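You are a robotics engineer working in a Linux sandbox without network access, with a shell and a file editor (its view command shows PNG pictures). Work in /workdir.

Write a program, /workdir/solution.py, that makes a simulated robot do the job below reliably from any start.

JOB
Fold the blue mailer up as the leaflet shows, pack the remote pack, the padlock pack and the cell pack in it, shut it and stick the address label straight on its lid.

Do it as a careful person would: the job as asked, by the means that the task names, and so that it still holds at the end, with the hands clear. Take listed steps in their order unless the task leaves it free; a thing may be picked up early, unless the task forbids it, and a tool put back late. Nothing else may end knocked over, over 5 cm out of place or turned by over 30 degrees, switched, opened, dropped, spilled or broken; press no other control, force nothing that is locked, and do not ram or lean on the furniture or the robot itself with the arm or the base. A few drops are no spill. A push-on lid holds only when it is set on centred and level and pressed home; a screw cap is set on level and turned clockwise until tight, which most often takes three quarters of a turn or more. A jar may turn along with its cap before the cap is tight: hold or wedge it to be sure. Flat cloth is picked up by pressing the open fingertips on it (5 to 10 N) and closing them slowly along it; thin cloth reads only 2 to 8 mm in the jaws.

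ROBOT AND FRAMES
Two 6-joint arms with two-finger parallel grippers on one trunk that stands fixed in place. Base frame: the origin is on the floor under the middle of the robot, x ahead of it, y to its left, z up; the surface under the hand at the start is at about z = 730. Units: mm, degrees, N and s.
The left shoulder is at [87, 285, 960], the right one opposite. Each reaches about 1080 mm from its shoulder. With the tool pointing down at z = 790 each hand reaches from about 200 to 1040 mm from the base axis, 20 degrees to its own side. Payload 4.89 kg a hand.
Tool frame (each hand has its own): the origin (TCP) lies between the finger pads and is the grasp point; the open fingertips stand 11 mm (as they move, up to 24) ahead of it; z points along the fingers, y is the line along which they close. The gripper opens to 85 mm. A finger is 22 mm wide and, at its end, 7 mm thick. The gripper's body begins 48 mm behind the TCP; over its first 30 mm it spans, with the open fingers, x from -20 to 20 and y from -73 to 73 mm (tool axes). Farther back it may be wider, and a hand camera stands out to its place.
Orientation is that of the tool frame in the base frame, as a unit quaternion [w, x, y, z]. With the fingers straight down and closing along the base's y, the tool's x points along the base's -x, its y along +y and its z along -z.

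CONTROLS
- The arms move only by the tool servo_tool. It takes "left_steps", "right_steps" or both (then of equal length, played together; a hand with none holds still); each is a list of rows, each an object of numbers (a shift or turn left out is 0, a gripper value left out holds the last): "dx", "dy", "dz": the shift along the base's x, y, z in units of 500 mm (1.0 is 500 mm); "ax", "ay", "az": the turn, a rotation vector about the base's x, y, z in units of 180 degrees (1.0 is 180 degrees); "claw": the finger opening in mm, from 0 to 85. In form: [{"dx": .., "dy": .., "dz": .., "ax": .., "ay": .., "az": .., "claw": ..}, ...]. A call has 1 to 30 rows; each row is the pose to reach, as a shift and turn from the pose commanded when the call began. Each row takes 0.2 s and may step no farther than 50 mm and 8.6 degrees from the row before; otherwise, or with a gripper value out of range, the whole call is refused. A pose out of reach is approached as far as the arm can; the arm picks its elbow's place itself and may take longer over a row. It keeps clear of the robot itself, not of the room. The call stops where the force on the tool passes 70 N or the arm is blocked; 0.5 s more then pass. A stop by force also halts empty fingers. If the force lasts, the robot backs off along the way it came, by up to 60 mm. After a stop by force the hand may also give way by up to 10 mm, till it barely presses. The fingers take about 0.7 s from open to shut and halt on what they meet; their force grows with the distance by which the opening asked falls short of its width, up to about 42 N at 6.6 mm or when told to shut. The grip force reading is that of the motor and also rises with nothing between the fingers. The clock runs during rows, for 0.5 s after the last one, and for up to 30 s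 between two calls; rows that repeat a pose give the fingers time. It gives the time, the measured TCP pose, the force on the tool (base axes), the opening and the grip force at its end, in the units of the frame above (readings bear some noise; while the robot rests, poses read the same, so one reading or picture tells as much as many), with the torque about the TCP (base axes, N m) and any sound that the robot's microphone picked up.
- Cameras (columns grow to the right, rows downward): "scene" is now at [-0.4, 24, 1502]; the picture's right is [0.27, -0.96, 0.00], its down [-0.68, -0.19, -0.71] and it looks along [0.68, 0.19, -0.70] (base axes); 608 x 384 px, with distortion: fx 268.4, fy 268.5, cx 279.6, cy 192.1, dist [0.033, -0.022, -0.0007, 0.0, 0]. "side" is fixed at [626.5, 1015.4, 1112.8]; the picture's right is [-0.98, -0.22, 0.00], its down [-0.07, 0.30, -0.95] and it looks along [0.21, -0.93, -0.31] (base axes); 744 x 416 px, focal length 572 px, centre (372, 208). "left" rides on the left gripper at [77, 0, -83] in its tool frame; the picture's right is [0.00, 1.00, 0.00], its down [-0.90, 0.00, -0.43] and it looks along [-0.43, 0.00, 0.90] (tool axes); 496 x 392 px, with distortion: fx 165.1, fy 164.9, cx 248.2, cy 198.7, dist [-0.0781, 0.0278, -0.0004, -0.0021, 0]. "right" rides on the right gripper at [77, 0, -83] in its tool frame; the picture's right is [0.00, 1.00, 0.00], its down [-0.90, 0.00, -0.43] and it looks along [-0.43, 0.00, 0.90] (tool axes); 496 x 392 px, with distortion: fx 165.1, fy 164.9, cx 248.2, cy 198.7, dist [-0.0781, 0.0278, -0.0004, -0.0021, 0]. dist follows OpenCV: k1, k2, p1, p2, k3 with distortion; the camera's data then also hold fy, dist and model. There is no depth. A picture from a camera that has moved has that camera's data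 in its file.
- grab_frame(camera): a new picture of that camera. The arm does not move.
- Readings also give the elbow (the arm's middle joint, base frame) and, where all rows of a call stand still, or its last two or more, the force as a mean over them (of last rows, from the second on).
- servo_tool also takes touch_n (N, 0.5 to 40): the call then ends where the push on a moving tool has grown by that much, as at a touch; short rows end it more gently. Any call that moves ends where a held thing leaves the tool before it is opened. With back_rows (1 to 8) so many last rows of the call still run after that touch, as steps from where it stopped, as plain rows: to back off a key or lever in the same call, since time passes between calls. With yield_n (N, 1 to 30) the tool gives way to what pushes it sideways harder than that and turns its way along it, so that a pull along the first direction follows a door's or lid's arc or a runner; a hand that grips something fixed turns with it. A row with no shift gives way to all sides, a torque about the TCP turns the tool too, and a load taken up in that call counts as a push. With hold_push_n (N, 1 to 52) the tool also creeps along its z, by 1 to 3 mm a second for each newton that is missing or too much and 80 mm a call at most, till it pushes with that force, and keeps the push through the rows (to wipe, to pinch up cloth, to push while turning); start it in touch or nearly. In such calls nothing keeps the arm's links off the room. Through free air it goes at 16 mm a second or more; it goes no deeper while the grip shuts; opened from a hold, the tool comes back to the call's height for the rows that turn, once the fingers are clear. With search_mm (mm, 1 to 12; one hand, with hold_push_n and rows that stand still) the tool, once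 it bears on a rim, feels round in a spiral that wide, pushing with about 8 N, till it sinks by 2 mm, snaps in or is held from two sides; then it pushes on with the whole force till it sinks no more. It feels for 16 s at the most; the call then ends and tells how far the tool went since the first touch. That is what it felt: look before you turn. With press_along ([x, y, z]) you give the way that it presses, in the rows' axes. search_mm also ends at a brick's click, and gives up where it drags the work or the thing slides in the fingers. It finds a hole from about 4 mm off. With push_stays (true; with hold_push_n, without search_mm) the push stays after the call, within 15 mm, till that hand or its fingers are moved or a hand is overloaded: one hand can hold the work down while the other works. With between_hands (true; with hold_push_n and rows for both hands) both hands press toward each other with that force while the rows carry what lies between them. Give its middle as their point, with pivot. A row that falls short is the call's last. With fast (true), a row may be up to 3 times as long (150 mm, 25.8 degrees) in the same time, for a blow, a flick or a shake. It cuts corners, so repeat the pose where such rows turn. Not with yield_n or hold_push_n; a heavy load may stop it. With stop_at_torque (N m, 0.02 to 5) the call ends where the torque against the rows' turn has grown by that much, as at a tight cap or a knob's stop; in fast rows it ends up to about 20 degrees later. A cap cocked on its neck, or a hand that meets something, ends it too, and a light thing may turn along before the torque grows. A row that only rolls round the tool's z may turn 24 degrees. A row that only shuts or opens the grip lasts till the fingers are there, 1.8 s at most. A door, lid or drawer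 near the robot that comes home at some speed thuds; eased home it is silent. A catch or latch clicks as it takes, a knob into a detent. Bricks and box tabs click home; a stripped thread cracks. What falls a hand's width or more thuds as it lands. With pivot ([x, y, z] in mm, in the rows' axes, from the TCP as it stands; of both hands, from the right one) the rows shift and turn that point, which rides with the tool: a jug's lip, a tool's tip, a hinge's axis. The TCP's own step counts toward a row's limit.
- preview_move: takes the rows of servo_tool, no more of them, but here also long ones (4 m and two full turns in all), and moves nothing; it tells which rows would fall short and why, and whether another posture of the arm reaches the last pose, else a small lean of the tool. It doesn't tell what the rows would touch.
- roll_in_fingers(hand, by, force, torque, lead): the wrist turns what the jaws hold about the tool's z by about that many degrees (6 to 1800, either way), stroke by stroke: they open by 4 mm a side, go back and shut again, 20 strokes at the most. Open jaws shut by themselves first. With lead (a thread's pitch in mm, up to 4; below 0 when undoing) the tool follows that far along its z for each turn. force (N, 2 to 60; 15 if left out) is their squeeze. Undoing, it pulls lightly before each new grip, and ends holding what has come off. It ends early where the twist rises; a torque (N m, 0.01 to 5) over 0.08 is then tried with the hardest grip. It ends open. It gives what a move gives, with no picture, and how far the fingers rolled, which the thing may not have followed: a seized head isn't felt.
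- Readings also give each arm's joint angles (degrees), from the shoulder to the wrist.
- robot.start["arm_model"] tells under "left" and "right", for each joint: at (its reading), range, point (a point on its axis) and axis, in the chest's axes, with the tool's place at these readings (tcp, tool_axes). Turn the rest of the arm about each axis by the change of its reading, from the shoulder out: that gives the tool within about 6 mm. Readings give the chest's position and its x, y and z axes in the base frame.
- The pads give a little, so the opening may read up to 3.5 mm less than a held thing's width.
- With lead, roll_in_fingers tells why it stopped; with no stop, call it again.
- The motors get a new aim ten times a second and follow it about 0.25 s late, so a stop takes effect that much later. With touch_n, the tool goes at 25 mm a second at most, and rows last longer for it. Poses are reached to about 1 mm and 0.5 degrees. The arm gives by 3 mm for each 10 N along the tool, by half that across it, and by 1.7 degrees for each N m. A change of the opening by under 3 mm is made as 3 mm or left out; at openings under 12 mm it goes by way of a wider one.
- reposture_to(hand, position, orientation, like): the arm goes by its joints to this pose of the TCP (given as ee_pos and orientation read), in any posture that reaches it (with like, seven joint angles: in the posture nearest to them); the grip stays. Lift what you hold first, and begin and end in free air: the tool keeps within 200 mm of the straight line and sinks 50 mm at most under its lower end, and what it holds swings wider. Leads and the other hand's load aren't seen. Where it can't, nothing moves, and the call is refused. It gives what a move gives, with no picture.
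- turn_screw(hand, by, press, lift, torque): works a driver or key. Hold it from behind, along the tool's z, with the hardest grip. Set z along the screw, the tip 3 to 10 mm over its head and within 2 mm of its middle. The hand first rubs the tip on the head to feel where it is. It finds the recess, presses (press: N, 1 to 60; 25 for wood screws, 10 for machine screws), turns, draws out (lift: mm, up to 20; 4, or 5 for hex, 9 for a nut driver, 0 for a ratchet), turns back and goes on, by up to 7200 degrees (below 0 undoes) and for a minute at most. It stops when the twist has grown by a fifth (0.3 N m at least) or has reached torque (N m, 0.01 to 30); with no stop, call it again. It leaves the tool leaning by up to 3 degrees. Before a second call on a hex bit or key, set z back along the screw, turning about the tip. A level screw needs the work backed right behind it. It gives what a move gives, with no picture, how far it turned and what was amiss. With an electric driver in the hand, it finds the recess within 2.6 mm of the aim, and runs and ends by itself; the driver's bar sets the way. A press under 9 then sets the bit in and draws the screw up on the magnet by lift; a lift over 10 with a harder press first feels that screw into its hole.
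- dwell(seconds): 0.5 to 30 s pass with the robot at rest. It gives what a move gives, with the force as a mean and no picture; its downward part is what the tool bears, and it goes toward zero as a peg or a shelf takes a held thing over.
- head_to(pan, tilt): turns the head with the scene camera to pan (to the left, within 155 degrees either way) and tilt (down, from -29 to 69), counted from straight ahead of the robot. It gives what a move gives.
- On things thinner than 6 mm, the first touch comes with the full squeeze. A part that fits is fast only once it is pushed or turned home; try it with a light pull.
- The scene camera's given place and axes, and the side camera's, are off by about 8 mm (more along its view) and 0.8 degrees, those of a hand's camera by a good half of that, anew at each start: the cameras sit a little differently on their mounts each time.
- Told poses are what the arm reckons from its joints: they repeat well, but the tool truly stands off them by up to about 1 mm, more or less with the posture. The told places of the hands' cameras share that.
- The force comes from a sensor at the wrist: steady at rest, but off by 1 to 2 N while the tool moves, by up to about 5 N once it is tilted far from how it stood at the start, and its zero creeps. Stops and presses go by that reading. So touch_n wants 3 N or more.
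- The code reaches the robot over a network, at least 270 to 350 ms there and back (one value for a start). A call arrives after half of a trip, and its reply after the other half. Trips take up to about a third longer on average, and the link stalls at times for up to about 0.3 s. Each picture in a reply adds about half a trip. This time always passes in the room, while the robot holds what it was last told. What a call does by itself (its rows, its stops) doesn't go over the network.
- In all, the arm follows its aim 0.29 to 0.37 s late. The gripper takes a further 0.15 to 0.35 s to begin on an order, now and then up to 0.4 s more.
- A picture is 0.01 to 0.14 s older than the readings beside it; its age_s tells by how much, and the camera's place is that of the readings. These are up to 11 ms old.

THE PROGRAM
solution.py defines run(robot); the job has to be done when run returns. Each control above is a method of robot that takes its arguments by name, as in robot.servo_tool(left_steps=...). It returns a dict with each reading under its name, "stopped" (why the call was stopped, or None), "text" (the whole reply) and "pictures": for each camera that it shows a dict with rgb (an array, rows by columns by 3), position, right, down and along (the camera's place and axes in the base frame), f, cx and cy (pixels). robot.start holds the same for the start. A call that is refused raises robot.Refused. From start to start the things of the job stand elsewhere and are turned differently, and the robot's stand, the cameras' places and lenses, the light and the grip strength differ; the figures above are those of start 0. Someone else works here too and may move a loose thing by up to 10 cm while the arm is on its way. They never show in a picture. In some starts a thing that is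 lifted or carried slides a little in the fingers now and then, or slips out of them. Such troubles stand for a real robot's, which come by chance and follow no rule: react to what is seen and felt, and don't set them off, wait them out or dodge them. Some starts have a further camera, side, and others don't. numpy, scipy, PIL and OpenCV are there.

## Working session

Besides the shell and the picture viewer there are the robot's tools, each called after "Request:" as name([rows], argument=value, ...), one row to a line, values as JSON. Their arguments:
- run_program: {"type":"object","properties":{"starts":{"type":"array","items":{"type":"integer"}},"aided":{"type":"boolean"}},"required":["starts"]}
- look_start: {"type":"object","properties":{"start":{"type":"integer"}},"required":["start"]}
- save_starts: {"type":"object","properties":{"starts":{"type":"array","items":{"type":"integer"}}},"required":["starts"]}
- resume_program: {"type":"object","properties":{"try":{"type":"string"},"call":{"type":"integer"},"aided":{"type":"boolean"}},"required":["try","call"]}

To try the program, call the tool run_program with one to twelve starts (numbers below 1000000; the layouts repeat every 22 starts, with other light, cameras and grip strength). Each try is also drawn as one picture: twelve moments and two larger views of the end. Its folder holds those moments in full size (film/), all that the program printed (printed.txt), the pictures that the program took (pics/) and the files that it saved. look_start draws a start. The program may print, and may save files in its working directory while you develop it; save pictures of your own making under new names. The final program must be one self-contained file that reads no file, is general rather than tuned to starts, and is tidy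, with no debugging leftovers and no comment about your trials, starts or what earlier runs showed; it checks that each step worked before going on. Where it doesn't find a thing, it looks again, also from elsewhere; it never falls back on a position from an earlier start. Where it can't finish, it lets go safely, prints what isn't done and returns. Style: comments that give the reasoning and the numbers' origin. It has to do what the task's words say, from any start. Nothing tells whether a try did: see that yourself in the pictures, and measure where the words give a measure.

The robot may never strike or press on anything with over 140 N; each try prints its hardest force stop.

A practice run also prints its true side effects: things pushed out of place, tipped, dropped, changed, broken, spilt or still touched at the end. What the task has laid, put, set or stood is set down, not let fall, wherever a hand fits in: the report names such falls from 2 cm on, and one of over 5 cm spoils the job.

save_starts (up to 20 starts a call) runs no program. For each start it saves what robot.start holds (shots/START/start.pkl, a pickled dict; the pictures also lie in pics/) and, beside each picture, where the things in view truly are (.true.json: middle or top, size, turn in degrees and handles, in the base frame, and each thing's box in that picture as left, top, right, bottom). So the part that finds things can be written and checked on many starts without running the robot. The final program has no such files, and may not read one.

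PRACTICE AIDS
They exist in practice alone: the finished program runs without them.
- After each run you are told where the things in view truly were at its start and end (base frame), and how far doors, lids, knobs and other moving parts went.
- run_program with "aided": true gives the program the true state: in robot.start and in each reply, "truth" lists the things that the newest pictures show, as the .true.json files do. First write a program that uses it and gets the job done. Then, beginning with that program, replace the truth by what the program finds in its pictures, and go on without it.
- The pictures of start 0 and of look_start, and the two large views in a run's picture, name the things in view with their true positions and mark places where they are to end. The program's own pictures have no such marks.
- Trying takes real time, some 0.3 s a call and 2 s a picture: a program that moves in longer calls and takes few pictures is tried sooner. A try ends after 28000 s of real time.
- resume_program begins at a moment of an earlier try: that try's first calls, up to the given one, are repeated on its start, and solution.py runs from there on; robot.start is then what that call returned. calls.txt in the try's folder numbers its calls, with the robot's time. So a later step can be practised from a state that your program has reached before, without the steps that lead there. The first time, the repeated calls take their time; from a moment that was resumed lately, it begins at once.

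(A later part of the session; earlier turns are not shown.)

Request:
run_program(starts=[122,123,124,125,127,128,129,131,132,133,134,135], aided=false)

```text
start 122: the program ran to its end; ended at 934 s after 490 calls; force stops 0; side effects: none; picture: runs/060_start122/film.png
truly, at the start (base frame, mm): blue mailer middle [761.0, 234.0, 731.0], turned -74.0 degrees; remote pack middle [730.0, -49.0, 739.0], turned -88.0 degrees; blue mailer inside top [764.0, 235.0, 733.0], turned -74.0 degrees; padlock pack middle [848.0, -30.0, 738.0], turned 26.0 degrees; cell pack middle [994.0, 86.0, 738.0], turned 52.0 degrees; address label middle [922.0, 485.0, 806.0], turned -66.0 degrees; blue mailer left front ear middle [652.0, 321.0, 731.0], turned to -0.0 degrees (shut 90.0, open 0.0); black lead middle [777.0, -225.0, 734.0]; green lead middle [777.0, -120.0, 734.0]; blue mailer left wall top middle [718.0, 388.0, 731.0], turned to -0.0 degrees (shut 90.0, open 0.0); blue mailer left inner wall middle [709.0, 421.0, 731.0], turned to -0.0 degrees (shut 90.0, open 0.0); blue mailer left outer wall middle [727.0, 355.0, 731.0], turned to -0.0 degrees (shut 90.0, open 0.0); blue mailer front wall middle [681.0, 212.0, 731.0], turned to 0.0 degrees (shut 90.0, open 0.0); white lead middle [776.0, -330.0, 734.0]; black plug middle [868.0, -199.0, 737.0], turned -90.0 degrees; green plug middle [878.0, -146.0, 737.0], turned -90.0 degrees
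truly, at the end (base frame, mm): blue mailer middle [722.0, 218.0, 731.0], turned -89.0 degrees; remote pack middle [726.0, 268.0, 742.0], turned -88.0 degrees; blue mailer inside top [726.0, 218.0, 733.0], turned -89.0 degrees; padlock pack middle [728.0, 165.0, 741.0], turned 92.0 degrees; cell pack middle [725.0, 216.0, 741.0], turned 92.0 degrees; address label middle [725.0, 220.0, 794.0], turned -88.0 degrees; blue mailer left wall top middle [720.0, 308.0, 794.0], turned to 91.3 degrees (shut 90.0, open 0.0); blue mailer left front ear middle [690.0, 307.0, 762.0], turned to 89.4 degrees (shut 90.0, open 0.0); blue mailer left outer wall middle [719.0, 312.0, 763.0], turned to 89.6 degrees (shut 90.0, open 0.0); blue mailer left lid wing middle [721.0, 298.0, 769.0], turned to 94.5 degrees (shut 90.0, open 0.0); blue mailer left inner wall middle [720.0, 304.0, 764.0], turned to 88.1 degrees (shut 90.0, open 0.0); blue mailer left back ear middle [748.0, 309.0, 761.0], turned to 89.5 degrees (shut 90.0, open 0.0); blue mailer lid middle [722.0, 218.0, 792.0], turned to 91.5 degrees (shut 90.0, open 0.0); white lead middle [776.0, -330.0, 734.0]; blue mailer front wall middle [670.0, 217.0, 763.0], turned to 89.3 degrees (shut 90.0, open 0.0); blue mailer tuck flap middle [673.0, 217.0, 762.0], turned to 88.1 degrees (shut 90.0, open 0.0)
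truly, parts that move: blue mailer left front ear turns from 90 (shut) to 0 (open) degrees: -0 at the start, -0 to 172 on the way, 89.4 at the end; blue mailer left wall top turns from 90 (shut) to 0 (open) degrees: -0 at the start, -0 to 99.4 on the way, 91.3 at the end; blue mailer left inner wall turns from 90 (shut) to 0 (open) degrees: -0 at the start, -0 to 109.5 on the way, 88.1 at the end; blue mailer left outer wall turns from 90 (shut) to 0 (open) degrees: -0 at the start, -0 to 90.4 on the way, 89.6 at the end; blue mailer front wall turns from 90 (shut) to 0 (open) degrees: 0 at the start, 0 to 95.6 on the way, 89.3 at the end; blue mailer left back ear turns from 90 (shut) to 0 (open) degrees: 0 at the start, -11.5 to 172 on the way, 89.5 at the end; blue mailer right front ear turns from 90 (shut) to 0 (open) degrees: -0 at the start, -0 to 172 on the way, 89.4 at the end; blue mailer right back ear turns from 90 (shut) to 0 (open) degrees: 0 at the start, -27.7 to 172 on the way, 89.5 at the end
The label lies 2 mm from the middle of the lid, turned by 0 degrees.
The mailer is folded, packed, shut and labelled.

start 123: the program ran to its end; ended at 971 s after 502 calls; force stops 0; side effects: none; picture: runs/060_start123/film.png
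truly, at the start (base frame, mm): blue mailer middle [765.0, 232.0, 731.0], turned -81.0 degrees; remote pack middle [977.0, -37.0, 739.0], turned 136.0 degrees; blue mailer inside top [769.0, 232.0, 733.0], turned -81.0 degrees; padlock pack middle [867.0, -7.0, 738.0], turned -96.0 degrees; cell pack middle [695.0, -70.0, 738.0], turned 22.0 degrees; address label middle [854.0, 461.0, 806.0], turned -84.0 degrees; green lead middle [727.0, -170.0, 734.0]; black lead middle [726.0, -275.0, 734.0]; blue mailer left front ear middle [666.0, 329.0, 731.0], turned to -0.0 degrees (shut 90.0, open 0.0); green plug middle [828.0, -144.0, 737.0], turned -90.0 degrees; blue mailer right front ear middle [704.0, 107.0, 731.0], turned to -0.0 degrees (shut 90.0, open 0.0); green plug middle [828.0, -196.0, 737.0], turned -90.0 degrees; blue mailer left inner wall middle [734.0, 423.0, 731.0], turned to -0.0 degrees (shut 90.0, open 0.0); blue mailer left wall top middle [739.0, 389.0, 731.0], turned to -0.0 degrees (shut 90.0, open 0.0); blue mailer right inner wall middle [797.0, 40.0, 731.0], turned to -0.0 degrees (shut 90.0, open 0.0); blue mailer left outer wall middle [745.0, 355.0, 731.0], turned to -0.0 degrees (shut 90.0, open 0.0)
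truly, at the end (base frame, mm): blue mailer middle [683.0, 217.0, 731.0], turned -90.0 degrees; remote pack middle [688.0, 270.0, 742.0], turned 89.0 degrees; blue mailer inside top [687.0, 217.0, 733.0], turned -90.0 degrees; padlock pack middle [686.0, 164.0, 741.0], turned -90.0 degrees; cell pack middle [687.0, 213.0, 741.0], turned 90.0 degrees; address label middle [686.0, 219.0, 794.0], turned -90.0 degrees; blue mailer left wall top middle [683.0, 307.0, 794.0], turned to 93.5 degrees (shut 90.0, open 0.0); blue mailer left front ear middle [654.0, 307.0, 762.0], turned to 89.4 degrees (shut 90.0, open 0.0); blue mailer left outer wall middle [683.0, 310.0, 763.0], turned to 89.6 degrees (shut 90.0, open 0.0); blue mailer left lid wing middle [685.0, 297.0, 769.0], turned to 93.0 degrees (shut 90.0, open 0.0); blue mailer left inner wall middle [683.0, 303.0, 763.0], turned to 85.8 degrees (shut 90.0, open 0.0); blue mailer left back ear middle [712.0, 307.0, 761.0], turned to 89.5 degrees (shut 90.0, open 0.0); white lead middle [726.0, -380.0, 734.0]; blue mailer lid middle [683.0, 217.0, 792.0], turned to 91.5 degrees (shut 90.0, open 0.0); black lead middle [726.0, -275.0, 734.0]; blue mailer front wall middle [631.0, 217.0, 763.0], turned to 89.3 degrees (shut 90.0, open 0.0)
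truly, parts that move: blue mailer left front ear turns from 90 (shut) to 0 (open) degrees: -0 at the start, -0 to 172 on the way, 89.4 at the end; blue mailer right front ear turns from 90 (shut) to 0 (open) degrees: -0 at the start, -0 to 172 on the way, 89.4 at the end; blue mailer left inner wall turns from 90 (shut) to 0 (open) degrees: -0 at the start, -0 to 109.4 on the way, 85.8 at the end; blue mailer left wall top turns from 90 (shut) to 0 (open) degrees: -0 at the start, -0 to 99.4 on the way, 93.5 at the end; blue mailer right inner wall turns from 90 (shut) to 0 (open) degrees: -0 at the start, -0 to 109.7 on the way, 92.4 at the end; blue mailer left outer wall turns from 90 (shut) to 0 (open) degrees: -0 at the start, -0 to 90.4 on the way, 89.6 at the end; blue mailer back wall turns from 90 (shut) to 0 (open) degrees: -0 at the start, -0 to 148.8 on the way, 91.2 at the end; blue mailer right back ear turns from 90 (shut) to 0 (open) degrees: 0 at the start, -29.4 to 171.9 on the way, 89.5 at the end
Could not pack the padlock pack: something slipped out of the right hand.
The label lies 3 mm from the middle of the lid, turned by 0 degrees.
The mailer is folded, packed, shut and labelled.

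start 124: the program ran to its end; ended at 926 s after 476 calls; force stops 0; side effects: none; picture: runs/060_start124/film.png
truly, at the start (base frame, mm): blue mailer middle [731.0, 232.0, 731.0], turned -80.0 degrees; remote pack middle [713.0, -38.0, 739.0], turned -44.0 degrees; blue mailer inside top [735.0, 233.0, 733.0], turned -80.0 degrees; padlock pack middle [932.0, -4.0, 738.0], turned 21.0 degrees; cell pack middle [912.0, 75.0, 738.0], turned -178.0 degrees; address label middle [846.0, 529.0, 806.0], turned -96.0 degrees; blue mailer left front ear middle [631.0, 329.0, 732.0], turned to -0.0 degrees (shut 90.0, open 0.0); blue mailer left inner wall middle [697.0, 423.0, 732.0], turned to -0.0 degrees (shut 90.0, open 0.0); blue mailer left wall top middle [703.0, 390.0, 732.0], turned to -0.0 degrees (shut 90.0, open 0.0); blue mailer left outer wall middle [709.0, 355.0, 731.0], turned to -0.0 degrees (shut 90.0, open 0.0); blue mailer left back ear middle [791.0, 358.0, 731.0], turned to 0.0 degrees (shut 90.0, open 0.0); blue mailer front wall middle [649.0, 218.0, 732.0], turned to -0.0 degrees (shut 90.0, open 0.0); green lead middle [727.0, -120.0, 734.0]; black lead middle [727.0, -225.0, 734.0]; blue mailer back wall middle [813.0, 247.0, 731.0], turned to -0.0 degrees (shut 90.0, open 0.0); blue mailer left lid wing middle [874.0, 365.0, 731.0], turned to 0.0 degrees (shut 90.0, open 0.0)
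truly, at the end (base frame, mm): blue mailer middle [689.0, 218.0, 731.0], turned -89.0 degrees; remote pack middle [694.0, 271.0, 742.0], turned -90.0 degrees; blue mailer inside top [693.0, 218.0, 733.0], turned -89.0 degrees; padlock pack middle [696.0, 163.0, 741.0], turned 91.0 degrees; cell pack middle [694.0, 213.0, 741.0], turned 91.0 degrees; address label middle [692.0, 220.0, 794.0], turned -87.0 degrees; blue mailer left wall top middle [687.0, 308.0, 794.0], turned to 90.6 degrees (shut 90.0, open 0.0); blue mailer left front ear middle [657.0, 307.0, 762.0], turned to 89.4 degrees (shut 90.0, open 0.0); blue mailer left outer wall middle [687.0, 311.0, 763.0], turned to 89.6 degrees (shut 90.0, open 0.0); blue mailer left lid wing middle [688.0, 298.0, 769.0], turned to 93.2 degrees (shut 90.0, open 0.0); blue mailer left inner wall middle [687.0, 304.0, 764.0], turned to 88.7 degrees (shut 90.0, open 0.0); blue mailer left back ear middle [715.0, 308.0, 761.0], turned to 89.5 degrees (shut 90.0, open 0.0); white lead middle [726.0, -330.0, 734.0]; blue mailer lid middle [689.0, 218.0, 792.0], turned to 91.5 degrees (shut 90.0, open 0.0); blue mailer front wall middle [637.0, 217.0, 763.0], turned to 89.3 degrees (shut 90.0, open 0.0); blue mailer tuck flap middle [640.0, 217.0, 762.0], turned to 88.1 degrees (shut 90.0, open 0.0)
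truly, parts that move: blue mailer left front ear turns from 90 (shut) to 0 (open) degrees: -0 at the start, -0 to 172 on the way, 89.4 at the end; blue mailer left inner wall turns from 90 (shut) to 0 (open) degrees: -0 at the start, -0 to 109.8 on the way, 88.7 at the end; blue mailer left wall top turns from 90 (shut) to 0 (open) degrees: -0 at the start, -0 to 99.2 on the way, 90.6 at the end; blue mailer left outer wall turns from 90 (shut) to 0 (open) degrees: -0 at the start, -0 to 90.4 on the way, 89.6 at the end; blue mailer left back ear turns from 90 (shut) to 0 (open) degrees: 0 at the start, -12.1 to 172 on the way, 89.5 at the end; blue mailer front wall turns from 90 (shut) to 0 (open) degrees: -0 at the start, -0 to 94.9 on the way, 89.3 at the end; blue mailer back wall turns from 90 (shut) to 0 (open) degrees: -0 at the start, -0 to 148.4 on the way, 91.2 at the end; blue mailer left lid wing turns from 90 (shut) to 0 (open) degrees: 0 at the start, -1.3 to 161.8 on the way, 93.2 at the end
The label lies 2 mm from the middle of the lid, turned by 2 degrees.
The mailer is folded, packed, shut and labelled.

start 125: the program ran to its end; ended at 929 s after 491 calls; force stops 0; side effects: none; picture: runs/060_start125/film.png
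truly, at the start (base frame, mm): blue mailer middle [774.0, 244.0, 731.0], turned -84.0 degrees; remote pack middle [752.0, -38.0, 739.0], turned -81.0 degrees; blue mailer inside top [778.0, 245.0, 733.0], turned -84.0 degrees; padlock pack middle [1009.0, 105.0, 738.0], turned -144.0 degrees; cell pack middle [924.0, 28.0, 738.0], turned -158.0 degrees; address label middle [871.0, 520.0, 806.0], turned -85.0 degrees; green lead middle [777.0, -120.0, 734.0]; black lead middle [777.0, -225.0, 734.0]; blue mailer right inner wall middle [795.0, 52.0, 731.0], turned to -0.0 degrees (shut 90.0, open 0.0); blue mailer right front ear middle [705.0, 124.0, 731.0], turned to -0.0 degrees (shut 90.0, open 0.0); green plug middle [878.0, -94.0, 737.0], turned -90.0 degrees; blue mailer right wall top middle [791.0, 85.0, 731.0], turned to -0.0 degrees (shut 90.0, open 0.0); green plug middle [878.0, -146.0, 737.0], turned -90.0 degrees; black plug middle [868.0, -199.0, 737.0], turned -90.0 degrees; blue mailer right outer wall middle [787.0, 120.0, 731.0], turned to -0.0 degrees (shut 90.0, open 0.0); white lead middle [776.0, -330.0, 734.0]
truly, at the end (base frame, mm): blue mailer middle [722.0, 218.0, 731.0], turned -90.0 degrees; remote pack middle [731.0, 270.0, 742.0], turned -91.0 degrees; blue mailer inside top [726.0, 218.0, 733.0], turned -90.0 degrees; padlock pack middle [730.0, 165.0, 741.0], turned -90.0 degrees; cell pack middle [730.0, 213.0, 741.0], turned 90.0 degrees; address label middle [725.0, 221.0, 794.0], turned -90.0 degrees; blue mailer left wall top middle [723.0, 309.0, 794.0], turned to 93.2 degrees (shut 90.0, open 0.0); blue mailer left front ear middle [694.0, 309.0, 762.0], turned to 89.4 degrees (shut 90.0, open 0.0); blue mailer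 left outer wall middle [723.0, 312.0, 763.0], turned to 89.6 degrees (shut 90.0, open 0.0); blue mailer left lid wing middle [724.0, 299.0, 769.0], turned to 94.2 degrees (shut 90.0, open 0.0); blue mailer left inner wall middle [723.0, 305.0, 763.0], turned to 86.2 degrees (shut 90.0, open 0.0); blue mailer left back ear middle [751.0, 308.0, 761.0], turned to 89.5 degrees (shut 90.0, open 0.0); blue mailer lid middle [723.0, 218.0, 792.0], turned to 91.5 degrees (shut 90.0, open 0.0); white lead middle [776.0, -330.0, 734.0]; blue mailer front wall middle [671.0, 219.0, 763.0], turned to 89.3 degrees (shut 90.0, open 0.0); blue mailer tuck flap middle [674.0, 219.0, 762.0], turned to 88.1 degrees (shut 90.0, open 0.0)
truly, parts that move: blue mailer right inner wall turns from 90 (shut) to 0 (open) degrees: -0 at the start, -0 to 109.3 on the way, 93.5 at the end; blue mailer right front ear turns from 90 (shut) to 0 (open) degrees: -0 at the start, -0 to 172 on the way, 89.4 at the end; blue mailer right wall top turns from 90 (shut) to 0 (open) degrees: -0 at the start, -0 to 99.1 on the way, 85.8 at the end; blue mailer right outer wall turns from 90 (shut) to 0 (open) degrees: -0 at the start, -0.1 to 90.4 on the way, 89.6 at the end; blue mailer left front ear turns from 90 (shut) to 0 (open) degrees: -0 at the start, -0 to 172 on the way, 89.4 at the end; blue mailer left inner wall turns from 90 (shut) to 0 (open) degrees: -0 at the start, -0 to 110 on the way, 86.2 at the end; blue mailer left wall top turns from 90 (shut) to 0 (open) degrees: -0 at the start, -0 to 99.3 on the way, 93.2 at the end; blue mailer left outer wall turns from 90 (shut) to 0 (open) degrees: -0 at the start, -0 to 90.4 on the way, 89.6 at the end
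The label lies 3 mm from the middle of the lid, turned by 0 degrees.
The mailer is folded, packed, shut and labelled.

start 127: the program ran to its end; ended at 1053 s after 585 calls; force stops 0; side effects: none; picture: runs/060_start127/film.png
truly, at the start (base frame, mm): blue mailer middle [799.0, 290.0, 731.0], turned -102.0 degrees; remote pack middle [695.0, 24.0, 739.0], turned 134.0 degrees; blue mailer inside top [803.0, 289.0, 733.0], turned -102.0 degrees; padlock pack middle [886.0, 45.0, 738.0], turned -35.0 degrees; cell pack middle [1047.0, 106.0, 738.0], turned 151.0 degrees; address label middle [915.0, 544.0, 806.0], turned -92.0 degrees; green lead middle [777.0, -70.0, 734.0]; black lead middle [777.0, -175.0, 734.0]; blue mailer right inner wall middle [758.0, 101.0, 731.0], turned to -0.0 degrees (shut 90.0, open 0.0); green plug middle [878.0, -96.0, 737.0], turned -90.0 degrees; green plug middle [878.0, -44.0, 737.0], turned -90.0 degrees; black plug middle [868.0, -149.0, 737.0], turned -90.0 degrees; blue mailer right wall top middle [765.0, 134.0, 731.0], turned to -0.0 degrees (shut 90.0, open 0.0); white lead middle [776.0, -280.0, 734.0]; black plug middle [868.0, -201.0, 737.0], turned -90.0 degrees; blue mailer right outer wall middle [773.0, 168.0, 731.0], turned to -0.0 degrees (shut 90.0, open 0.0)
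truly, at the end (base frame, mm): blue mailer middle [720.0, 218.0, 731.0], turned -91.0 degrees; remote pack middle [729.0, 268.0, 742.0], turned 89.0 degrees; blue mailer inside top [724.0, 218.0, 733.0], turned -91.0 degrees; padlock pack middle [726.0, 164.0, 741.0], turned -91.0 degrees; cell pack middle [725.0, 214.0, 741.0], turned 89.0 degrees; address label middle [723.0, 220.0, 794.0], turned -91.0 degrees; blue mailer left wall top middle [722.0, 308.0, 794.0], turned to 94.6 degrees (shut 90.0, open 0.0); blue mailer left front ear middle [693.0, 308.0, 762.0], turned to 89.4 degrees (shut 90.0, open 0.0); blue mailer left outer wall middle [722.0, 311.0, 763.0], turned to 89.6 degrees (shut 90.0, open 0.0); blue mailer left lid wing middle [723.0, 299.0, 769.0], turned to 91.1 degrees (shut 90.0, open 0.0); blue mailer left inner wall middle [722.0, 304.0, 763.0], turned to 84.7 degrees (shut 90.0, open 0.0); blue mailer left back ear middle [750.0, 307.0, 761.0], turned to 89.5 degrees (shut 90.0, open 0.0); blue mailer lid middle [721.0, 218.0, 792.0], turned to 91.5 degrees (shut 90.0, open 0.0); blue mailer front wall middle [668.0, 219.0, 763.0], turned to 89.3 degrees (shut 90.0, open 0.0); blue mailer tuck flap middle [671.0, 219.0, 762.0], turned to 88.1 degrees (shut 90.0, open 0.0); white lead middle [776.0, -280.0, 734.0]
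truly, parts that move: blue mailer right inner wall turns from 90 (shut) to 0 (open) degrees: -0 at the start, -0 to 99 on the way, 90.5 at the end; blue mailer right wall top turns from 90 (shut) to 0 (open) degrees: -0 at the start, -0 to 99.1 on the way, 88.9 at the end; blue mailer right outer wall turns from 90 (shut) to 0 (open) degrees: -0 at the start, -0.5 to 90.4 on the way, 89.6 at the end; blue mailer left front ear turns from 90 (shut) to 0 (open) degrees: -0 at the start, -0 to 172 on the way, 89.4 at the end; blue mailer front wall turns from 90 (shut) to 0 (open) degrees: 0 at the start, 0 to 96.2 on the way, 89.3 at the end; blue mailer right front ear turns from 90 (shut) to 0 (open) degrees: -0 at the start, -0 to 172 on the way, 89.4 at the end; blue mailer back wall turns from 90 (shut) to 0 (open) degrees: -0 at the start, -0 to 148.5 on the way, 91.2 at the end; blue mailer right back ear turns from 90 (shut) to 0 (open) degrees: 0 at the start, -28.2 to 172 on the way, 89.5 at the end
Could not clear the work place: something slipped out of the right hand.
Could not clear the work place: something slipped out of the right hand.
The label lies 3 mm from the middle of the lid, turned by 1 degrees.
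The mailer is folded, packed, shut and labelled.

start 128: the program ran to its end; ended at 2490 s after 1894 calls; force stops 0; side effects: none; picture: runs/060_start128/film.png
truly, at the start (base frame, mm): blue mailer middle [720.0, 237.0, 731.0], turned -75.0 degrees; remote pack middle [879.0, 20.0, 739.0], turned -121.0 degrees; blue mailer inside top [724.0, 238.0, 733.0], turned -75.0 degrees; padlock pack middle [779.0, -25.0, 738.0], turned -76.0 degrees; cell pack middle [967.0, 62.0, 738.0], turned 1.0 degrees; address label middle [878.0, 468.0, 806.0], turned -76.0 degrees; blue mailer left front ear middle [612.0, 324.0, 731.0], turned to -0.0 degrees (shut 90.0, open 0.0); blue mailer left wall top middle [678.0, 391.0, 731.0], turned to -0.0 degrees (shut 90.0, open 0.0); blue mailer left outer wall middle [688.0, 357.0, 731.0], turned to -0.0 degrees (shut 90.0, open 0.0); blue mailer front wall middle [641.0, 215.0, 731.0], turned to 0.0 degrees (shut 90.0, open 0.0); blue mailer left inner wall middle [669.0, 424.0, 731.0], turned to -0.0 degrees (shut 90.0, open 0.0); blue mailer left back ear middle [769.0, 367.0, 731.0], turned to 0.0 degrees (shut 90.0, open 0.0); blue mailer right front ear middle [672.0, 107.0, 731.0], turned to -0.0 degrees (shut 90.0, open 0.0); green lead middle [727.0, -120.0, 734.0]; blue mailer back wall middle [801.0, 259.0, 731.0], turned to -0.0 degrees (shut 90.0, open 0.0); black lead middle [727.0, -225.0, 734.0]
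truly, at the end (base frame, mm): blue mailer middle [720.0, 237.0, 731.0], turned -75.0 degrees; remote pack middle [879.0, 20.0, 739.0], turned -121.0 degrees; blue mailer inside top [724.0, 238.0, 733.0], turned -75.0 degrees; padlock pack middle [618.0, -54.0, 738.0], turned -91.0 degrees; cell pack middle [967.0, 62.0, 738.0], turned 1.0 degrees; address label middle [878.0, 468.0, 806.0], turned -76.0 degrees; blue mailer left inner wall middle [669.0, 424.0, 731.0], turned to -0.0 degrees (shut 90.0, open 0.0); blue mailer left wall top middle [678.0, 391.0, 731.0], turned to -0.0 degrees (shut 90.0, open 0.0); blue mailer left outer wall middle [688.0, 357.0, 731.0], turned to -0.0 degrees (shut 90.0, open 0.0); blue mailer left front ear middle [612.0, 324.0, 731.0], turned to -0.0 degrees (shut 90.0, open 0.0); white lead middle [726.0, -330.0, 734.0]; blue mailer left back ear middle [769.0, 367.0, 731.0], turned to 0.0 degrees (shut 90.0, open 0.0); white plug middle [817.0, -356.0, 737.0], turned -90.0 degrees; blue mailer left lid wing middle [851.0, 381.0, 731.0], turned to 0.0 degrees (shut 90.0, open 0.0); black lead middle [727.0, -225.0, 734.0]; blue mailer front wall middle [641.0, 215.0, 731.0], turned to 0.0 degrees (shut 90.0, open 0.0)
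truly, parts that move: blue mailer left front ear turns from 90 (shut) to 0 (open) degrees: -0 at the start, -0 to -0 on the way, -0 at the end; blue mailer left wall top turns from 90 (shut) to 0 (open) degrees: -0 at the start, -0 to -0 on the way, -0 at the end; blue mailer left outer wall turns from 90 (shut) to 0 (open) degrees: -0 at the start, -0 to -0 on the way, -0 at the end; blue mailer front wall turns from 90 (shut) to 0 (open) degrees: 0 at the start, 0 to 0 on the way, 0 at the end; blue mailer left inner wall turns from 90 (shut) to 0 (open) degrees: -0 at the start, -0 to -0 on the way, -0 at the end; blue mailer left back ear turns from 90 (shut) to 0 (open) degrees: 0 at the start, 0 to 0 on the way, 0 at the end; blue mailer right front ear turns from 90 (shut) to 0 (open) degrees: -0 at the start, -0 to -0 on the way, -0 at the end; blue mailer back wall turns from 90 (shut) to 0 (open) degrees: -0 at the start, -0 to -0 on the way, -0 at the end
Could not clear the work place: the packs could not be cleared out of the way.
Could not clear the work place: the packs could not be cleared out of the way.
Could not clear the work place: the packs could not be cleared out of the way.
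Could not clear the work place: the packs could not be cleared out of the way.
Could not clear the work place: the packs could not be cleared out of the way.
Could not clear the work place: the packs could not be cleared out of the way.
Could not clear the work place: the packs could not be cleared out of the way.
Could not clear the work place: the packs could not be cleared out of the way.
Not done: clear the work place; raise the back and front walls; fold the right side; fold the left side; pack the remote pack; pack the padlock pack; pack the cell pack; fold the tuck and the wings; shut the lid; lay the label on the lid; press the label down

start 129: the program ran to its end; ended at 1095 s after 612 calls; force stops 0; side effects: order cells on the floor; order cells was dropped, not set down; picture: runs/060_start129/film.png
truly, at the start (base frame, mm): blue mailer middle [736.0, 186.0, 731.0], turned -87.0 degrees; remote pack middle [688.0, -94.0, 739.0], turned 90.0 degrees; blue mailer inside top [740.0, 186.0, 733.0], turned -87.0 degrees; padlock pack middle [653.0, 20.0, 738.0], turned -80.0 degrees; cell pack middle [940.0, -58.0, 738.0], turned 112.0 degrees; address label middle [858.0, 438.0, 806.0], turned -74.0 degrees; blue mailer left front ear middle [649.0, 294.0, 731.0], turned to -0.0 degrees (shut 90.0, open 0.0); blue mailer left inner wall middle [727.0, 379.0, 731.0], turned to -0.0 degrees (shut 90.0, open 0.0); blue mailer left wall top middle [728.0, 345.0, 731.0], turned to -0.0 degrees (shut 90.0, open 0.0); blue mailer left outer wall middle [730.0, 310.0, 731.0], turned to -0.0 degrees (shut 90.0, open 0.0); green lead middle [727.0, -170.0, 734.0]; blue mailer front wall middle [653.0, 182.0, 731.0], turned to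 0.0 degrees (shut 90.0, open 0.0); black lead middle [726.0, -275.0, 734.0]; blue mailer left back ear middle [812.0, 302.0, 731.0], turned to 0.0 degrees (shut 90.0, open 0.0); green plug middle [828.0, -196.0, 737.0], turned -90.0 degrees; green plug middle [828.0, -144.0, 737.0], turned -90.0 degrees
truly, at the end (base frame, mm): blue mailer middle [688.0, 218.0, 731.0], turned -90.0 degrees; remote pack middle [693.0, 267.0, 742.0], turned 90.0 degrees; blue mailer inside top [692.0, 218.0, 733.0], turned -90.0 degrees; padlock pack middle [694.0, 166.0, 741.0], turned -90.0 degrees; cell pack middle [545.0, -621.0, 8.0], turned 15.0 degrees; address label middle [858.0, 438.0, 806.0], turned -74.0 degrees; blue mailer left lid wing middle [741.0, 323.0, 844.0], turned to -1.0 degrees (shut 90.0, open 0.0); blue mailer left wall top middle [688.0, 309.0, 794.0], turned to 90.8 degrees (shut 90.0, open 0.0); blue mailer left front ear middle [658.0, 309.0, 762.0], turned to 89.4 degrees (shut 90.0, open 0.0); blue mailer left outer wall middle [688.0, 312.0, 763.0], turned to 89.6 degrees (shut 90.0, open 0.0); blue mailer tuck flap middle [743.0, 218.0, 922.0], turned to -0.1 degrees (shut 90.0, open 0.0); blue mailer left inner wall middle [688.0, 305.0, 764.0], turned to 88.6 degrees (shut 90.0, open 0.0); blue mailer left back ear middle [717.0, 309.0, 762.0], turned to 89.4 degrees (shut 90.0, open 0.0); white lead middle [726.0, -380.0, 734.0]; blue mailer lid middle [741.0, 218.0, 844.0], turned to -1.2 degrees (shut 90.0, open 0.0); black lead middle [726.0, -275.0, 734.0]
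truly, parts that move: blue mailer left front ear turns from 90 (shut) to 0 (open) degrees: -0 at the start, -0 to 172 on the way, 89.4 at the end; blue mailer left inner wall turns from 90 (shut) to 0 (open) degrees: -0 at the start, -0 to 109.5 on the way, 88.6 at the end; blue mailer left wall top turns from 90 (shut) to 0 (open) degrees: -0 at the start, -0 to 98.6 on the way, 90.8 at the end; blue mailer left outer wall turns from 90 (shut) to 0 (open) degrees: -0 at the start, -0 to 90.4 on the way, 89.6 at the end; blue mailer front wall turns from 90 (shut) to 0 (open) degrees: 0 at the start, 0 to 95.5 on the way, 89.3 at the end; blue mailer left back ear turns from 90 (shut) to 0 (open) degrees: 0 at the start, -11.7 to 172 on the way, 89.4 at the end; blue mailer back wall turns from 90 (shut) to 0 (open) degrees: -0 at the start, -0 to 148.3 on the way, 89.6 at the end; blue mailer right back ear turns from 90 (shut) to 0 (open) degrees: 0 at the start, -27.8 to 172 on the way, 89.4 at the end
Could not clear the work place: the fingers came down on something beside the cell pack.
Could not pack the cell pack: the cell pack was not found.
Could not pack the cell pack: the cell pack was not found.
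Could not pack the cell pack: the cell pack was not found.
Could not pack the cell pack: the cell pack was not found.
Could not pack the cell pack: the cell pack was not found.
Could not pack the cell pack: the cell pack was not found.
Could not pack the cell pack: the cell pack was not found.
Could not pack the cell pack: the cell pack was not found.
Not done: pack the cell pack; fold the tuck and the wings; shut the lid; lay the label on the lid; press the label down

start 131: the program ran to its end; ended at 946 s after 490 calls; force stops 0; side effects: none; picture: runs/060_start131/film.png
truly, at the start (base frame, mm): blue mailer middle [820.0, 278.0, 731.0], turned -94.0 degrees; remote pack middle [927.0, 103.0, 739.0], turned -67.0 degrees; blue mailer inside top [824.0, 278.0, 733.0], turned -94.0 degrees; padlock pack middle [1030.0, 75.0, 738.0], turned -101.0 degrees; cell pack middle [707.0, 92.0, 738.0], turned -47.0 degrees; address label middle [987.0, 522.0, 806.0], turned -101.0 degrees; blue mailer left front ear middle [748.0, 397.0, 731.0], turned to -0.0 degrees (shut 90.0, open 0.0); blue mailer front wall middle [738.0, 285.0, 731.0], turned to 0.0 degrees (shut 90.0, open 0.0); blue mailer left outer wall middle [830.0, 403.0, 731.0], turned to -0.0 degrees (shut 90.0, open 0.0); blue mailer left wall top middle [833.0, 438.0, 731.0], turned to -0.0 degrees (shut 90.0, open 0.0); blue mailer left inner wall middle [835.0, 471.0, 731.0], turned to -0.0 degrees (shut 90.0, open 0.0); blue mailer right front ear middle [730.0, 172.0, 731.0], turned to -0.0 degrees (shut 90.0, open 0.0); blue mailer left back ear middle [910.0, 384.0, 731.0], turned to 0.0 degrees (shut 90.0, open 0.0); green lead middle [777.0, -70.0, 734.0];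 blue mailer back wall middle [903.0, 272.0, 731.0], turned to -0.0 degrees (shut 90.0, open 0.0); black lead middle [777.0, -175.0, 734.0]
truly, at the end (base frame, mm): blue mailer middle [720.0, 221.0, 731.0], turned -90.0 degrees; remote pack middle [725.0, 273.0, 742.0], turned -90.0 degrees; blue mailer inside top [724.0, 221.0, 733.0], turned -90.0 degrees; padlock pack middle [726.0, 166.0, 741.0], turned -90.0 degrees; cell pack middle [727.0, 217.0, 741.0], turned -89.0 degrees; address label middle [723.0, 224.0, 794.0], turned -90.0 degrees; blue mailer left wall top middle [719.0, 311.0, 794.0], turned to 92.2 degrees (shut 90.0, open 0.0); blue mailer left front ear middle [690.0, 311.0, 762.0], turned to 89.4 degrees (shut 90.0, open 0.0); blue mailer left outer wall middle [719.0, 314.0, 763.0], turned to 89.6 degrees (shut 90.0, open 0.0); blue mailer left lid wing middle [721.0, 302.0, 769.0], turned to 91.2 degrees (shut 90.0, open 0.0); blue mailer left inner wall middle [719.0, 307.0, 764.0], turned to 87.2 degrees (shut 90.0, open 0.0); blue mailer left back ear middle [748.0, 311.0, 761.0], turned to 89.5 degrees (shut 90.0, open 0.0); blue mailer lid middle [720.0, 221.0, 792.0], turned to 91.5 degrees (shut 90.0, open 0.0); blue mailer front wall middle [668.0, 221.0, 763.0], turned to 89.3 degrees (shut 90.0, open 0.0); blue mailer tuck flap middle [671.0, 221.0, 762.0], turned to 88.1 degrees (shut 90.0, open 0.0); white lead middle [776.0, -280.0, 734.0]
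truly, parts that move: blue mailer left front ear turns from 90 (shut) to 0 (open) degrees: -0 at the start, -0 to 172 on the way, 89.4 at the end; blue mailer front wall turns from 90 (shut) to 0 (open) degrees: 0 at the start, 0 to 96.7 on the way, 89.3 at the end; blue mailer left outer wall turns from 90 (shut) to 0 (open) degrees: -0 at the start, -0 to 90.4 on the way, 89.6 at the end; blue mailer left wall top turns from 90 (shut) to 0 (open) degrees: -0 at the start, -0 to 98.6 on the way, 92.2 at the end; blue mailer left inner wall turns from 90 (shut) to 0 (open) degrees: -0 at the start, -0 to 104.3 on the way, 87.2 at the end; blue mailer right front ear turns from 90 (shut) to 0 (open) degrees: -0 at the start, -0 to 172 on the way, 89.4 at the end; blue mailer left back ear turns from 90 (shut) to 0 (open) degrees: 0 at the start, -13.4 to 172 on the way, 89.5 at the end; blue mailer back wall turns from 90 (shut) to 0 (open) degrees: -0 at the start, -0 to 149.1 on the way, 91.1 at the end
The label lies 3 mm from the middle of the lid, turned by -0 degrees.
The mailer is folded, packed, shut and labelled.

start 132: the program ran to its end; ended at 1005 s after 532 calls; force stops 0; side effects: none; picture: runs/060_start132/film.png
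truly, at the start (base frame, mm): blue mailer middle [742.0, 211.0, 731.0], turned -62.0 degrees; remote pack middle [671.0, 32.0, 739.0], turned 67.0 degrees; blue mailer inside top [745.0, 213.0, 733.0], turned -62.0 degrees; padlock pack middle [775.0, -34.0, 738.0], turned 85.0 degrees; cell pack middle [976.0, 58.0, 738.0], turned -58.0 degrees; address label middle [851.0, 463.0, 806.0], turned -62.0 degrees; blue mailer left inner wall middle [651.0, 382.0, 731.0], turned to -0.0 degrees (shut 90.0, open 0.0); blue mailer left wall top middle [667.0, 352.0, 731.0], turned to -0.0 degrees (shut 90.0, open 0.0); green lead middle [727.0, -120.0, 734.0]; blue mailer left front ear middle [617.0, 273.0, 731.0], turned to -0.0 degrees (shut 90.0, open 0.0); blue mailer left outer wall middle [684.0, 322.0, 731.0], turned to -0.0 degrees (shut 90.0, open 0.0); blue mailer right front ear middle [722.0, 73.0, 731.0], turned to -0.0 degrees (shut 90.0, open 0.0); blue mailer left back ear middle [762.0, 349.0, 731.0], turned to 0.0 degrees (shut 90.0, open 0.0); black lead middle [727.0, -225.0, 734.0]; green plug middle [828.0, -94.0, 737.0], turned -90.0 degrees; blue mailer front wall middle [669.0, 172.0, 731.0], turned to 0.0 degrees (shut 90.0, open 0.0)
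truly, at the end (base frame, mm): blue mailer middle [685.0, 217.0, 731.0], turned -90.0 degrees; remote pack middle [693.0, 270.0, 742.0], turned 89.0 degrees; blue mailer inside top [689.0, 217.0, 733.0], turned -90.0 degrees; padlock pack middle [690.0, 163.0, 741.0], turned 90.0 degrees; cell pack middle [691.0, 215.0, 741.0], turned -91.0 degrees; address label middle [688.0, 219.0, 794.0], turned -90.0 degrees; blue mailer left wall top middle [686.0, 307.0, 794.0], turned to 92.1 degrees (shut 90.0, open 0.0); blue mailer left front ear middle [657.0, 308.0, 762.0], turned to 89.4 degrees (shut 90.0, open 0.0); blue mailer left outer wall middle [686.0, 311.0, 763.0], turned to 89.6 degrees (shut 90.0, open 0.0); blue mailer left lid wing middle [687.0, 298.0, 769.0], turned to 92.5 degrees (shut 90.0, open 0.0); blue mailer left inner wall middle [686.0, 304.0, 764.0], turned to 87.3 degrees (shut 90.0, open 0.0); blue mailer left back ear middle [714.0, 307.0, 761.0], turned to 89.5 degrees (shut 90.0, open 0.0); white lead middle [726.0, -330.0, 734.0]; blue mailer lid middle [686.0, 217.0, 792.0], turned to 91.5 degrees (shut 90.0, open 0.0); blue mailer front wall middle [633.0, 218.0, 763.0], turned to 89.3 degrees (shut 90.0, open 0.0); blue mailer tuck flap middle [636.0, 218.0, 762.0], turned to 88.1 degrees (shut 90.0, open 0.0)
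truly, parts that move: blue mailer left inner wall turns from 90 (shut) to 0 (open) degrees: -0 at the start, -0 to 109.7 on the way, 87.3 at the end; blue mailer left wall top turns from 90 (shut) to 0 (open) degrees: -0 at the start, -0 to 99.4 on the way, 92.1 at the end; blue mailer left front ear turns from 90 (shut) to 0 (open) degrees: -0 at the start, -0 to 172 on the way, 89.4 at the end; blue mailer left outer wall turns from 90 (shut) to 0 (open) degrees: -0 at the start, -0 to 90.4 on the way, 89.6 at the end; blue mailer right front ear turns from 90 (shut) to 0 (open) degrees: -0 at the start, -0 to 172 on the way, 89.4 at the end; blue mailer left back ear turns from 90 (shut) to 0 (open) degrees: 0 at the start, -12.1 to 172 on the way, 89.5 at the end; blue mailer front wall turns from 90 (shut) to 0 (open) degrees: 0 at the start, 0 to 95.9 on the way, 89.3 at the end; blue mailer back wall turns from 90 (shut) to 0 (open) degrees: -0 at the start, -0 to 148.4 on the way, 91.2 at the end
Could not clear the work place: the cell pack is not in the right hand.
The label lies 2 mm from the middle of the lid, turned by 1 degrees.
The mailer is folded, packed, shut and labelled.

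start 133: the program ran to its end; ended at 940 s after 485 calls; force stops 0; side effects: none; picture: runs/060_start133/film.png
truly, at the start (base frame, mm): blue mailer middle [754.0, 283.0, 731.0], turned -104.0 degrees; remote pack middle [760.0, -53.0, 739.0], turned 91.0 degrees; blue mailer inside top [758.0, 282.0, 733.0], turned -104.0 degrees; padlock pack middle [923.0, 15.0, 738.0], turned -31.0 degrees; cell pack middle [1010.0, 44.0, 738.0], turned 101.0 degrees; address label middle [970.0, 467.0, 806.0], turned -76.0 degrees; blue mailer left front ear middle [701.0, 412.0, 731.0], turned to -0.0 degrees (shut 90.0, open 0.0); blue mailer front wall middle [674.0, 302.0, 731.0], turned to 0.0 degrees (shut 90.0, open 0.0); blue mailer right inner wall middle [709.0, 95.0, 731.0], turned to -0.0 degrees (shut 90.0, open 0.0); blue mailer left outer wall middle [783.0, 405.0, 731.0], turned to -0.0 degrees (shut 90.0, open 0.0); blue mailer right front ear middle [648.0, 193.0, 731.0], turned to -0.0 degrees (shut 90.0, open 0.0); green lead middle [777.0, -120.0, 734.0]; blue mailer left wall top middle [791.0, 439.0, 731.0], turned to -0.0 degrees (shut 90.0, open 0.0); blue mailer right wall top middle [717.0, 128.0, 731.0], turned to -0.0 degrees (shut 90.0, open 0.0); blue mailer left inner wall middle [799.0, 472.0, 731.0], turned to -0.0 degrees (shut 90.0, open 0.0); blue mailer right outer wall middle [725.0, 162.0, 731.0], turned to -0.0 degrees (shut 90.0, open 0.0)
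truly, at the end (base frame, mm): blue mailer middle [720.0, 215.0, 731.0], turned -89.0 degrees; remote pack middle [722.0, 262.0, 742.0], turned 91.0 degrees; blue mailer inside top [724.0, 215.0, 733.0], turned -89.0 degrees; padlock pack middle [723.0, 160.0, 741.0], turned -92.0 degrees; cell pack middle [723.0, 212.0, 741.0], turned 91.0 degrees; address label middle [722.0, 217.0, 794.0], turned -88.0 degrees; blue mailer left wall top middle [718.0, 305.0, 795.0], turned to 89.4 degrees (shut 90.0, open 0.0); blue mailer left front ear middle [689.0, 305.0, 762.0], turned to 89.4 degrees (shut 90.0, open 0.0); blue mailer left outer wall middle [718.0, 308.0, 763.0], turned to 89.6 degrees (shut 90.0, open 0.0); blue mailer left lid wing middle [720.0, 296.0, 769.0], turned to 92.8 degrees (shut 90.0, open 0.0); blue mailer left inner wall middle [718.0, 301.0, 764.0], turned to 89.9 degrees (shut 90.0, open 0.0); blue mailer left back ear middle [747.0, 305.0, 761.0], turned to 89.5 degrees (shut 90.0, open 0.0); blue mailer lid middle [720.0, 215.0, 792.0], turned to 91.5 degrees (shut 90.0, open 0.0); white lead middle [776.0, -330.0, 734.0]; blue mailer front wall middle [668.0, 214.0, 763.0], turned to 89.3 degrees (shut 90.0, open 0.0); blue mailer tuck flap middle [671.0, 214.0, 762.0], turned to 88.1 degrees (shut 90.0, open 0.0)
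truly, parts that move: blue mailer left front ear turns from 90 (shut) to 0 (open) degrees: -0 at the start, -0 to 171 on the way, 89.4 at the end; blue mailer front wall turns from 90 (shut) to 0 (open) degrees: 0 at the start, 0 to 94.5 on the way, 89.3 at the end; blue mailer right inner wall turns from 90 (shut) to 0 (open) degrees: -0 at the start, -0 to 109.5 on the way, 92.6 at the end; blue mailer left outer wall turns from 90 (shut) to 0 (open) degrees: -0 at the start, -0 to 90.4 on the way, 89.6 at the end; blue mailer right front ear turns from 90 (shut) to 0 (open) degrees: -0 at the start, -0 to 172 on the way, 89.4 at the end; blue mailer left wall top turns from 90 (shut) to 0 (open) degrees: -0 at the start, -0 to 99 on the way, 89.4 at the end; blue mailer right wall top turns from 90 (shut) to 0 (open) degrees: -0 at the start, -0 to 99.1 on the way, 86.7 at the end; blue mailer left inner wall turns from 90 (shut) to 0 (open) degrees: -0 at the start, -0 to 109.7 on the way, 89.9 at the end
The label lies 5 mm from the middle of the lid, turned by 2 degrees.
The mailer is folded, packed, shut and labelled.

start 134: the program ran to its end; ended at 878 s after 439 calls; force stops 0; side effects: none; picture: runs/060_start134/film.png
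truly, at the start (base frame, mm): blue mailer middle [773.0, 171.0, 731.0], turned -91.0 degrees; remote pack middle [723.0, -89.0, 739.0], turned -84.0 degrees; blue mailer inside top [777.0, 171.0, 733.0], turned -91.0 degrees; padlock pack middle [910.0, -1.0, 738.0], turned 45.0 degrees; cell pack middle [658.0, 10.0, 738.0], turned -90.0 degrees; address label middle [926.0, 446.0, 806.0], turned -72.0 degrees; blue mailer left front ear middle [694.0, 285.0, 731.0], turned to -0.0 degrees (shut 90.0, open 0.0); blue mailer front wall middle [690.0, 173.0, 731.0], turned to 0.0 degrees (shut 90.0, open 0.0); blue mailer left outer wall middle [776.0, 296.0, 731.0], turned to -0.0 degrees (shut 90.0, open 0.0); blue mailer left wall top middle [776.0, 331.0, 731.0], turned to -0.0 degrees (shut 90.0, open 0.0); blue mailer left inner wall middle [777.0, 365.0, 731.0], turned to -0.0 degrees (shut 90.0, open 0.0); green lead middle [727.0, -170.0, 734.0]; blue mailer right front ear middle [689.0, 60.0, 731.0], turned to -0.0 degrees (shut 90.0, open 0.0); blue mailer right inner wall middle [769.0, -23.0, 731.0], turned to -0.0 degrees (shut 90.0, open 0.0); blue mailer right wall top middle [770.0, 11.0, 731.0], turned to -0.0 degrees (shut 90.0, open 0.0); blue mailer left back ear middle [857.0, 282.0, 731.0], turned to 0.0 degrees (shut 90.0, open 0.0)
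truly, at the end (base frame, mm): blue mailer middle [683.0, 216.0, 731.0], turned -91.0 degrees; remote pack middle [691.0, 266.0, 742.0], turned -92.0 degrees; blue mailer inside top [687.0, 216.0, 733.0], turned -91.0 degrees; padlock pack middle [688.0, 164.0, 741.0], turned -91.0 degrees; cell pack middle [688.0, 214.0, 741.0], turned -91.0 degrees; address label middle [685.0, 219.0, 794.0], turned -92.0 degrees; blue mailer left wall top middle [686.0, 306.0, 794.0], turned to 92.9 degrees (shut 90.0, open 0.0); blue mailer left front ear middle [656.0, 307.0, 762.0], turned to 89.4 degrees (shut 90.0, open 0.0); blue mailer left outer wall middle [686.0, 309.0, 763.0], turned to 89.6 degrees (shut 90.0, open 0.0); blue mailer left lid wing middle [687.0, 297.0, 769.0], turned to 92.9 degrees (shut 90.0, open 0.0); blue mailer left inner wall middle [685.0, 302.0, 764.0], turned to 86.5 degrees (shut 90.0, open 0.0); blue mailer left back ear middle [714.0, 305.0, 761.0], turned to 89.5 degrees (shut 90.0, open 0.0); white lead middle [726.0, -380.0, 734.0]; blue mailer lid middle [684.0, 216.0, 792.0], turned to 91.5 degrees (shut 90.0, open 0.0); black lead middle [726.0, -275.0, 734.0]; blue mailer front wall middle [631.0, 217.0, 763.0], turned to 89.3 degrees (shut 90.0, open 0.0)
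truly, parts that move: blue mailer left front ear turns from 90 (shut) to 0 (open) degrees: -0 at the start, -0 to 172 on the way, 89.4 at the end; blue mailer front wall turns from 90 (shut) to 0 (open) degrees: 0 at the start, 0 to 95.5 on the way, 89.3 at the end; blue mailer left outer wall turns from 90 (shut) to 0 (open) degrees: -0 at the start, -0 to 90.4 on the way, 89.6 at the end; blue mailer left wall top turns from 90 (shut) to 0 (open) degrees: -0 at the start, -0 to 99.4 on the way, 92.9 at the end; blue mailer left inner wall turns from 90 (shut) to 0 (open) degrees: -0 at the start, -0 to 106 on the way, 86.5 at the end; blue mailer right front ear turns from 90 (shut) to 0 (open) degrees: -0 at the start, -0 to 172 on the way, 89.4 at the end; blue mailer right inner wall turns from 90 (shut) to 0 (open) degrees: -0 at the start, -0 to 109.2 on the way, 92.3 at the end; blue mailer right wall top turns from 90 (shut) to 0 (open) degrees: -0 at the start, -0 to 99.2 on the way, 87.1 at the end
The label lies 4 mm from the middle of the lid, turned by -1 degrees.
The mailer is folded, packed, shut and labelled.

start 135: the program ran to its end; ended at 940 s after 500 calls; force stops 0; side effects: none; picture: runs/060_start135/film.png
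truly, at the start (base frame, mm): blue mailer middle [752.0, 160.0, 731.0], turned -103.0 degrees; remote pack middle [691.0, -87.0, 739.0], turned -99.0 degrees; blue mailer inside top [756.0, 160.0, 733.0], turned -103.0 degrees; padlock pack middle [924.0, -86.0, 738.0], turned 93.0 degrees; cell pack middle [839.0, -70.0, 738.0], turned 85.0 degrees; address label middle [914.0, 462.0, 806.0], turned -98.0 degrees; green lead middle [727.0, -170.0, 734.0]; black lead middle [726.0, -275.0, 734.0]; green plug middle [828.0, -196.0, 737.0], turned -90.0 degrees; green plug middle [828.0, -144.0, 737.0], turned -90.0 degrees; blue mailer left front ear middle [698.0, 288.0, 731.0], turned to -0.0 degrees (shut 90.0, open 0.0); black plug middle [818.0, -249.0, 737.0], turned -90.0 degrees; blue mailer right inner wall middle [709.0, -28.0, 731.0], turned to -0.0 degrees (shut 90.0, open 0.0); blue mailer left inner wall middle [796.0, 349.0, 731.0], turned to -0.0 degrees (shut 90.0, open 0.0); blue mailer left wall top middle [788.0, 316.0, 731.0], turned to -0.0 degrees (shut 90.0, open 0.0); black plug middle [818.0, -301.0, 737.0], turned -90.0 degrees
truly, at the end (base frame, mm): blue mailer middle [687.0, 218.0, 731.0], turned -89.0 degrees; remote pack middle [694.0, 271.0, 742.0], turned -90.0 degrees; blue mailer inside top [691.0, 218.0, 733.0], turned -89.0 degrees; padlock pack middle [692.0, 165.0, 741.0], turned 91.0 degrees; cell pack middle [692.0, 214.0, 741.0], turned 91.0 degrees; address label middle [689.0, 221.0, 794.0], turned -89.0 degrees; blue mailer left wall top middle [686.0, 308.0, 794.0], turned to 93.7 degrees (shut 90.0, open 0.0); blue mailer left front ear middle [657.0, 308.0, 762.0], turned to 89.4 degrees (shut 90.0, open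 0.0); blue mailer left outer wall middle [686.0, 312.0, 763.0], turned to 89.6 degrees (shut 90.0, open 0.0); blue mailer left lid wing middle [688.0, 299.0, 769.0], turned to 93.2 degrees (shut 90.0, open 0.0); blue mailer left inner wall middle [686.0, 304.0, 763.0], turned to 85.6 degrees (shut 90.0, open 0.0); blue mailer left back ear middle [714.0, 308.0, 761.0], turned to 89.5 degrees (shut 90.0, open 0.0); white lead middle [726.0, -380.0, 734.0]; blue mailer lid middle [687.0, 218.0, 792.0], turned to 91.5 degrees (shut 90.0, open 0.0); black lead middle [726.0, -275.0, 734.0]; blue mailer front wall middle [635.0, 218.0, 763.0], turned to 89.2 degrees (shut 90.0, open 0.0)
truly, parts that move: blue mailer left front ear turns from 90 (shut) to 0 (open) degrees: -0 at the start, -0 to 172 on the way, 89.4 at the end; blue mailer right inner wall turns from 90 (shut) to 0 (open) degrees: -0 at the start, -0 to 103.8 on the way, 90.9 at the end; blue mailer left inner wall turns from 90 (shut) to 0 (open) degrees: -0 at the start, -0 to 99.2 on the way, 85.6 at the end; blue mailer left wall top turns from 90 (shut) to 0 (open) degrees: -0 at the start, -0 to 99.1 on the way, 93.7 at the end; blue mailer left outer wall turns from 90 (shut) to 0 (open) degrees: -0 at the start, -0 to 90.4 on the way, 89.6 at the end; blue mailer front wall turns from 90 (shut) to 0 (open) degrees: 0 at the start, 0 to 96.1 on the way, 89.2 at the end; blue mailer back wall turns from 90 (shut) to 0 (open) degrees: -0 at the start, -0 to 148.7 on the way, 91.2 at the end; blue mailer right back ear turns from 90 (shut) to 0 (open) degrees: 0 at the start, -29.2 to 172 on the way, 89.5 at the end
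Could not pack the padlock pack: something slipped out of the right hand.
The label lies 3 mm from the middle of the lid, turned by 0 degrees.
The mailer is folded, packed, shut and labelled.
```

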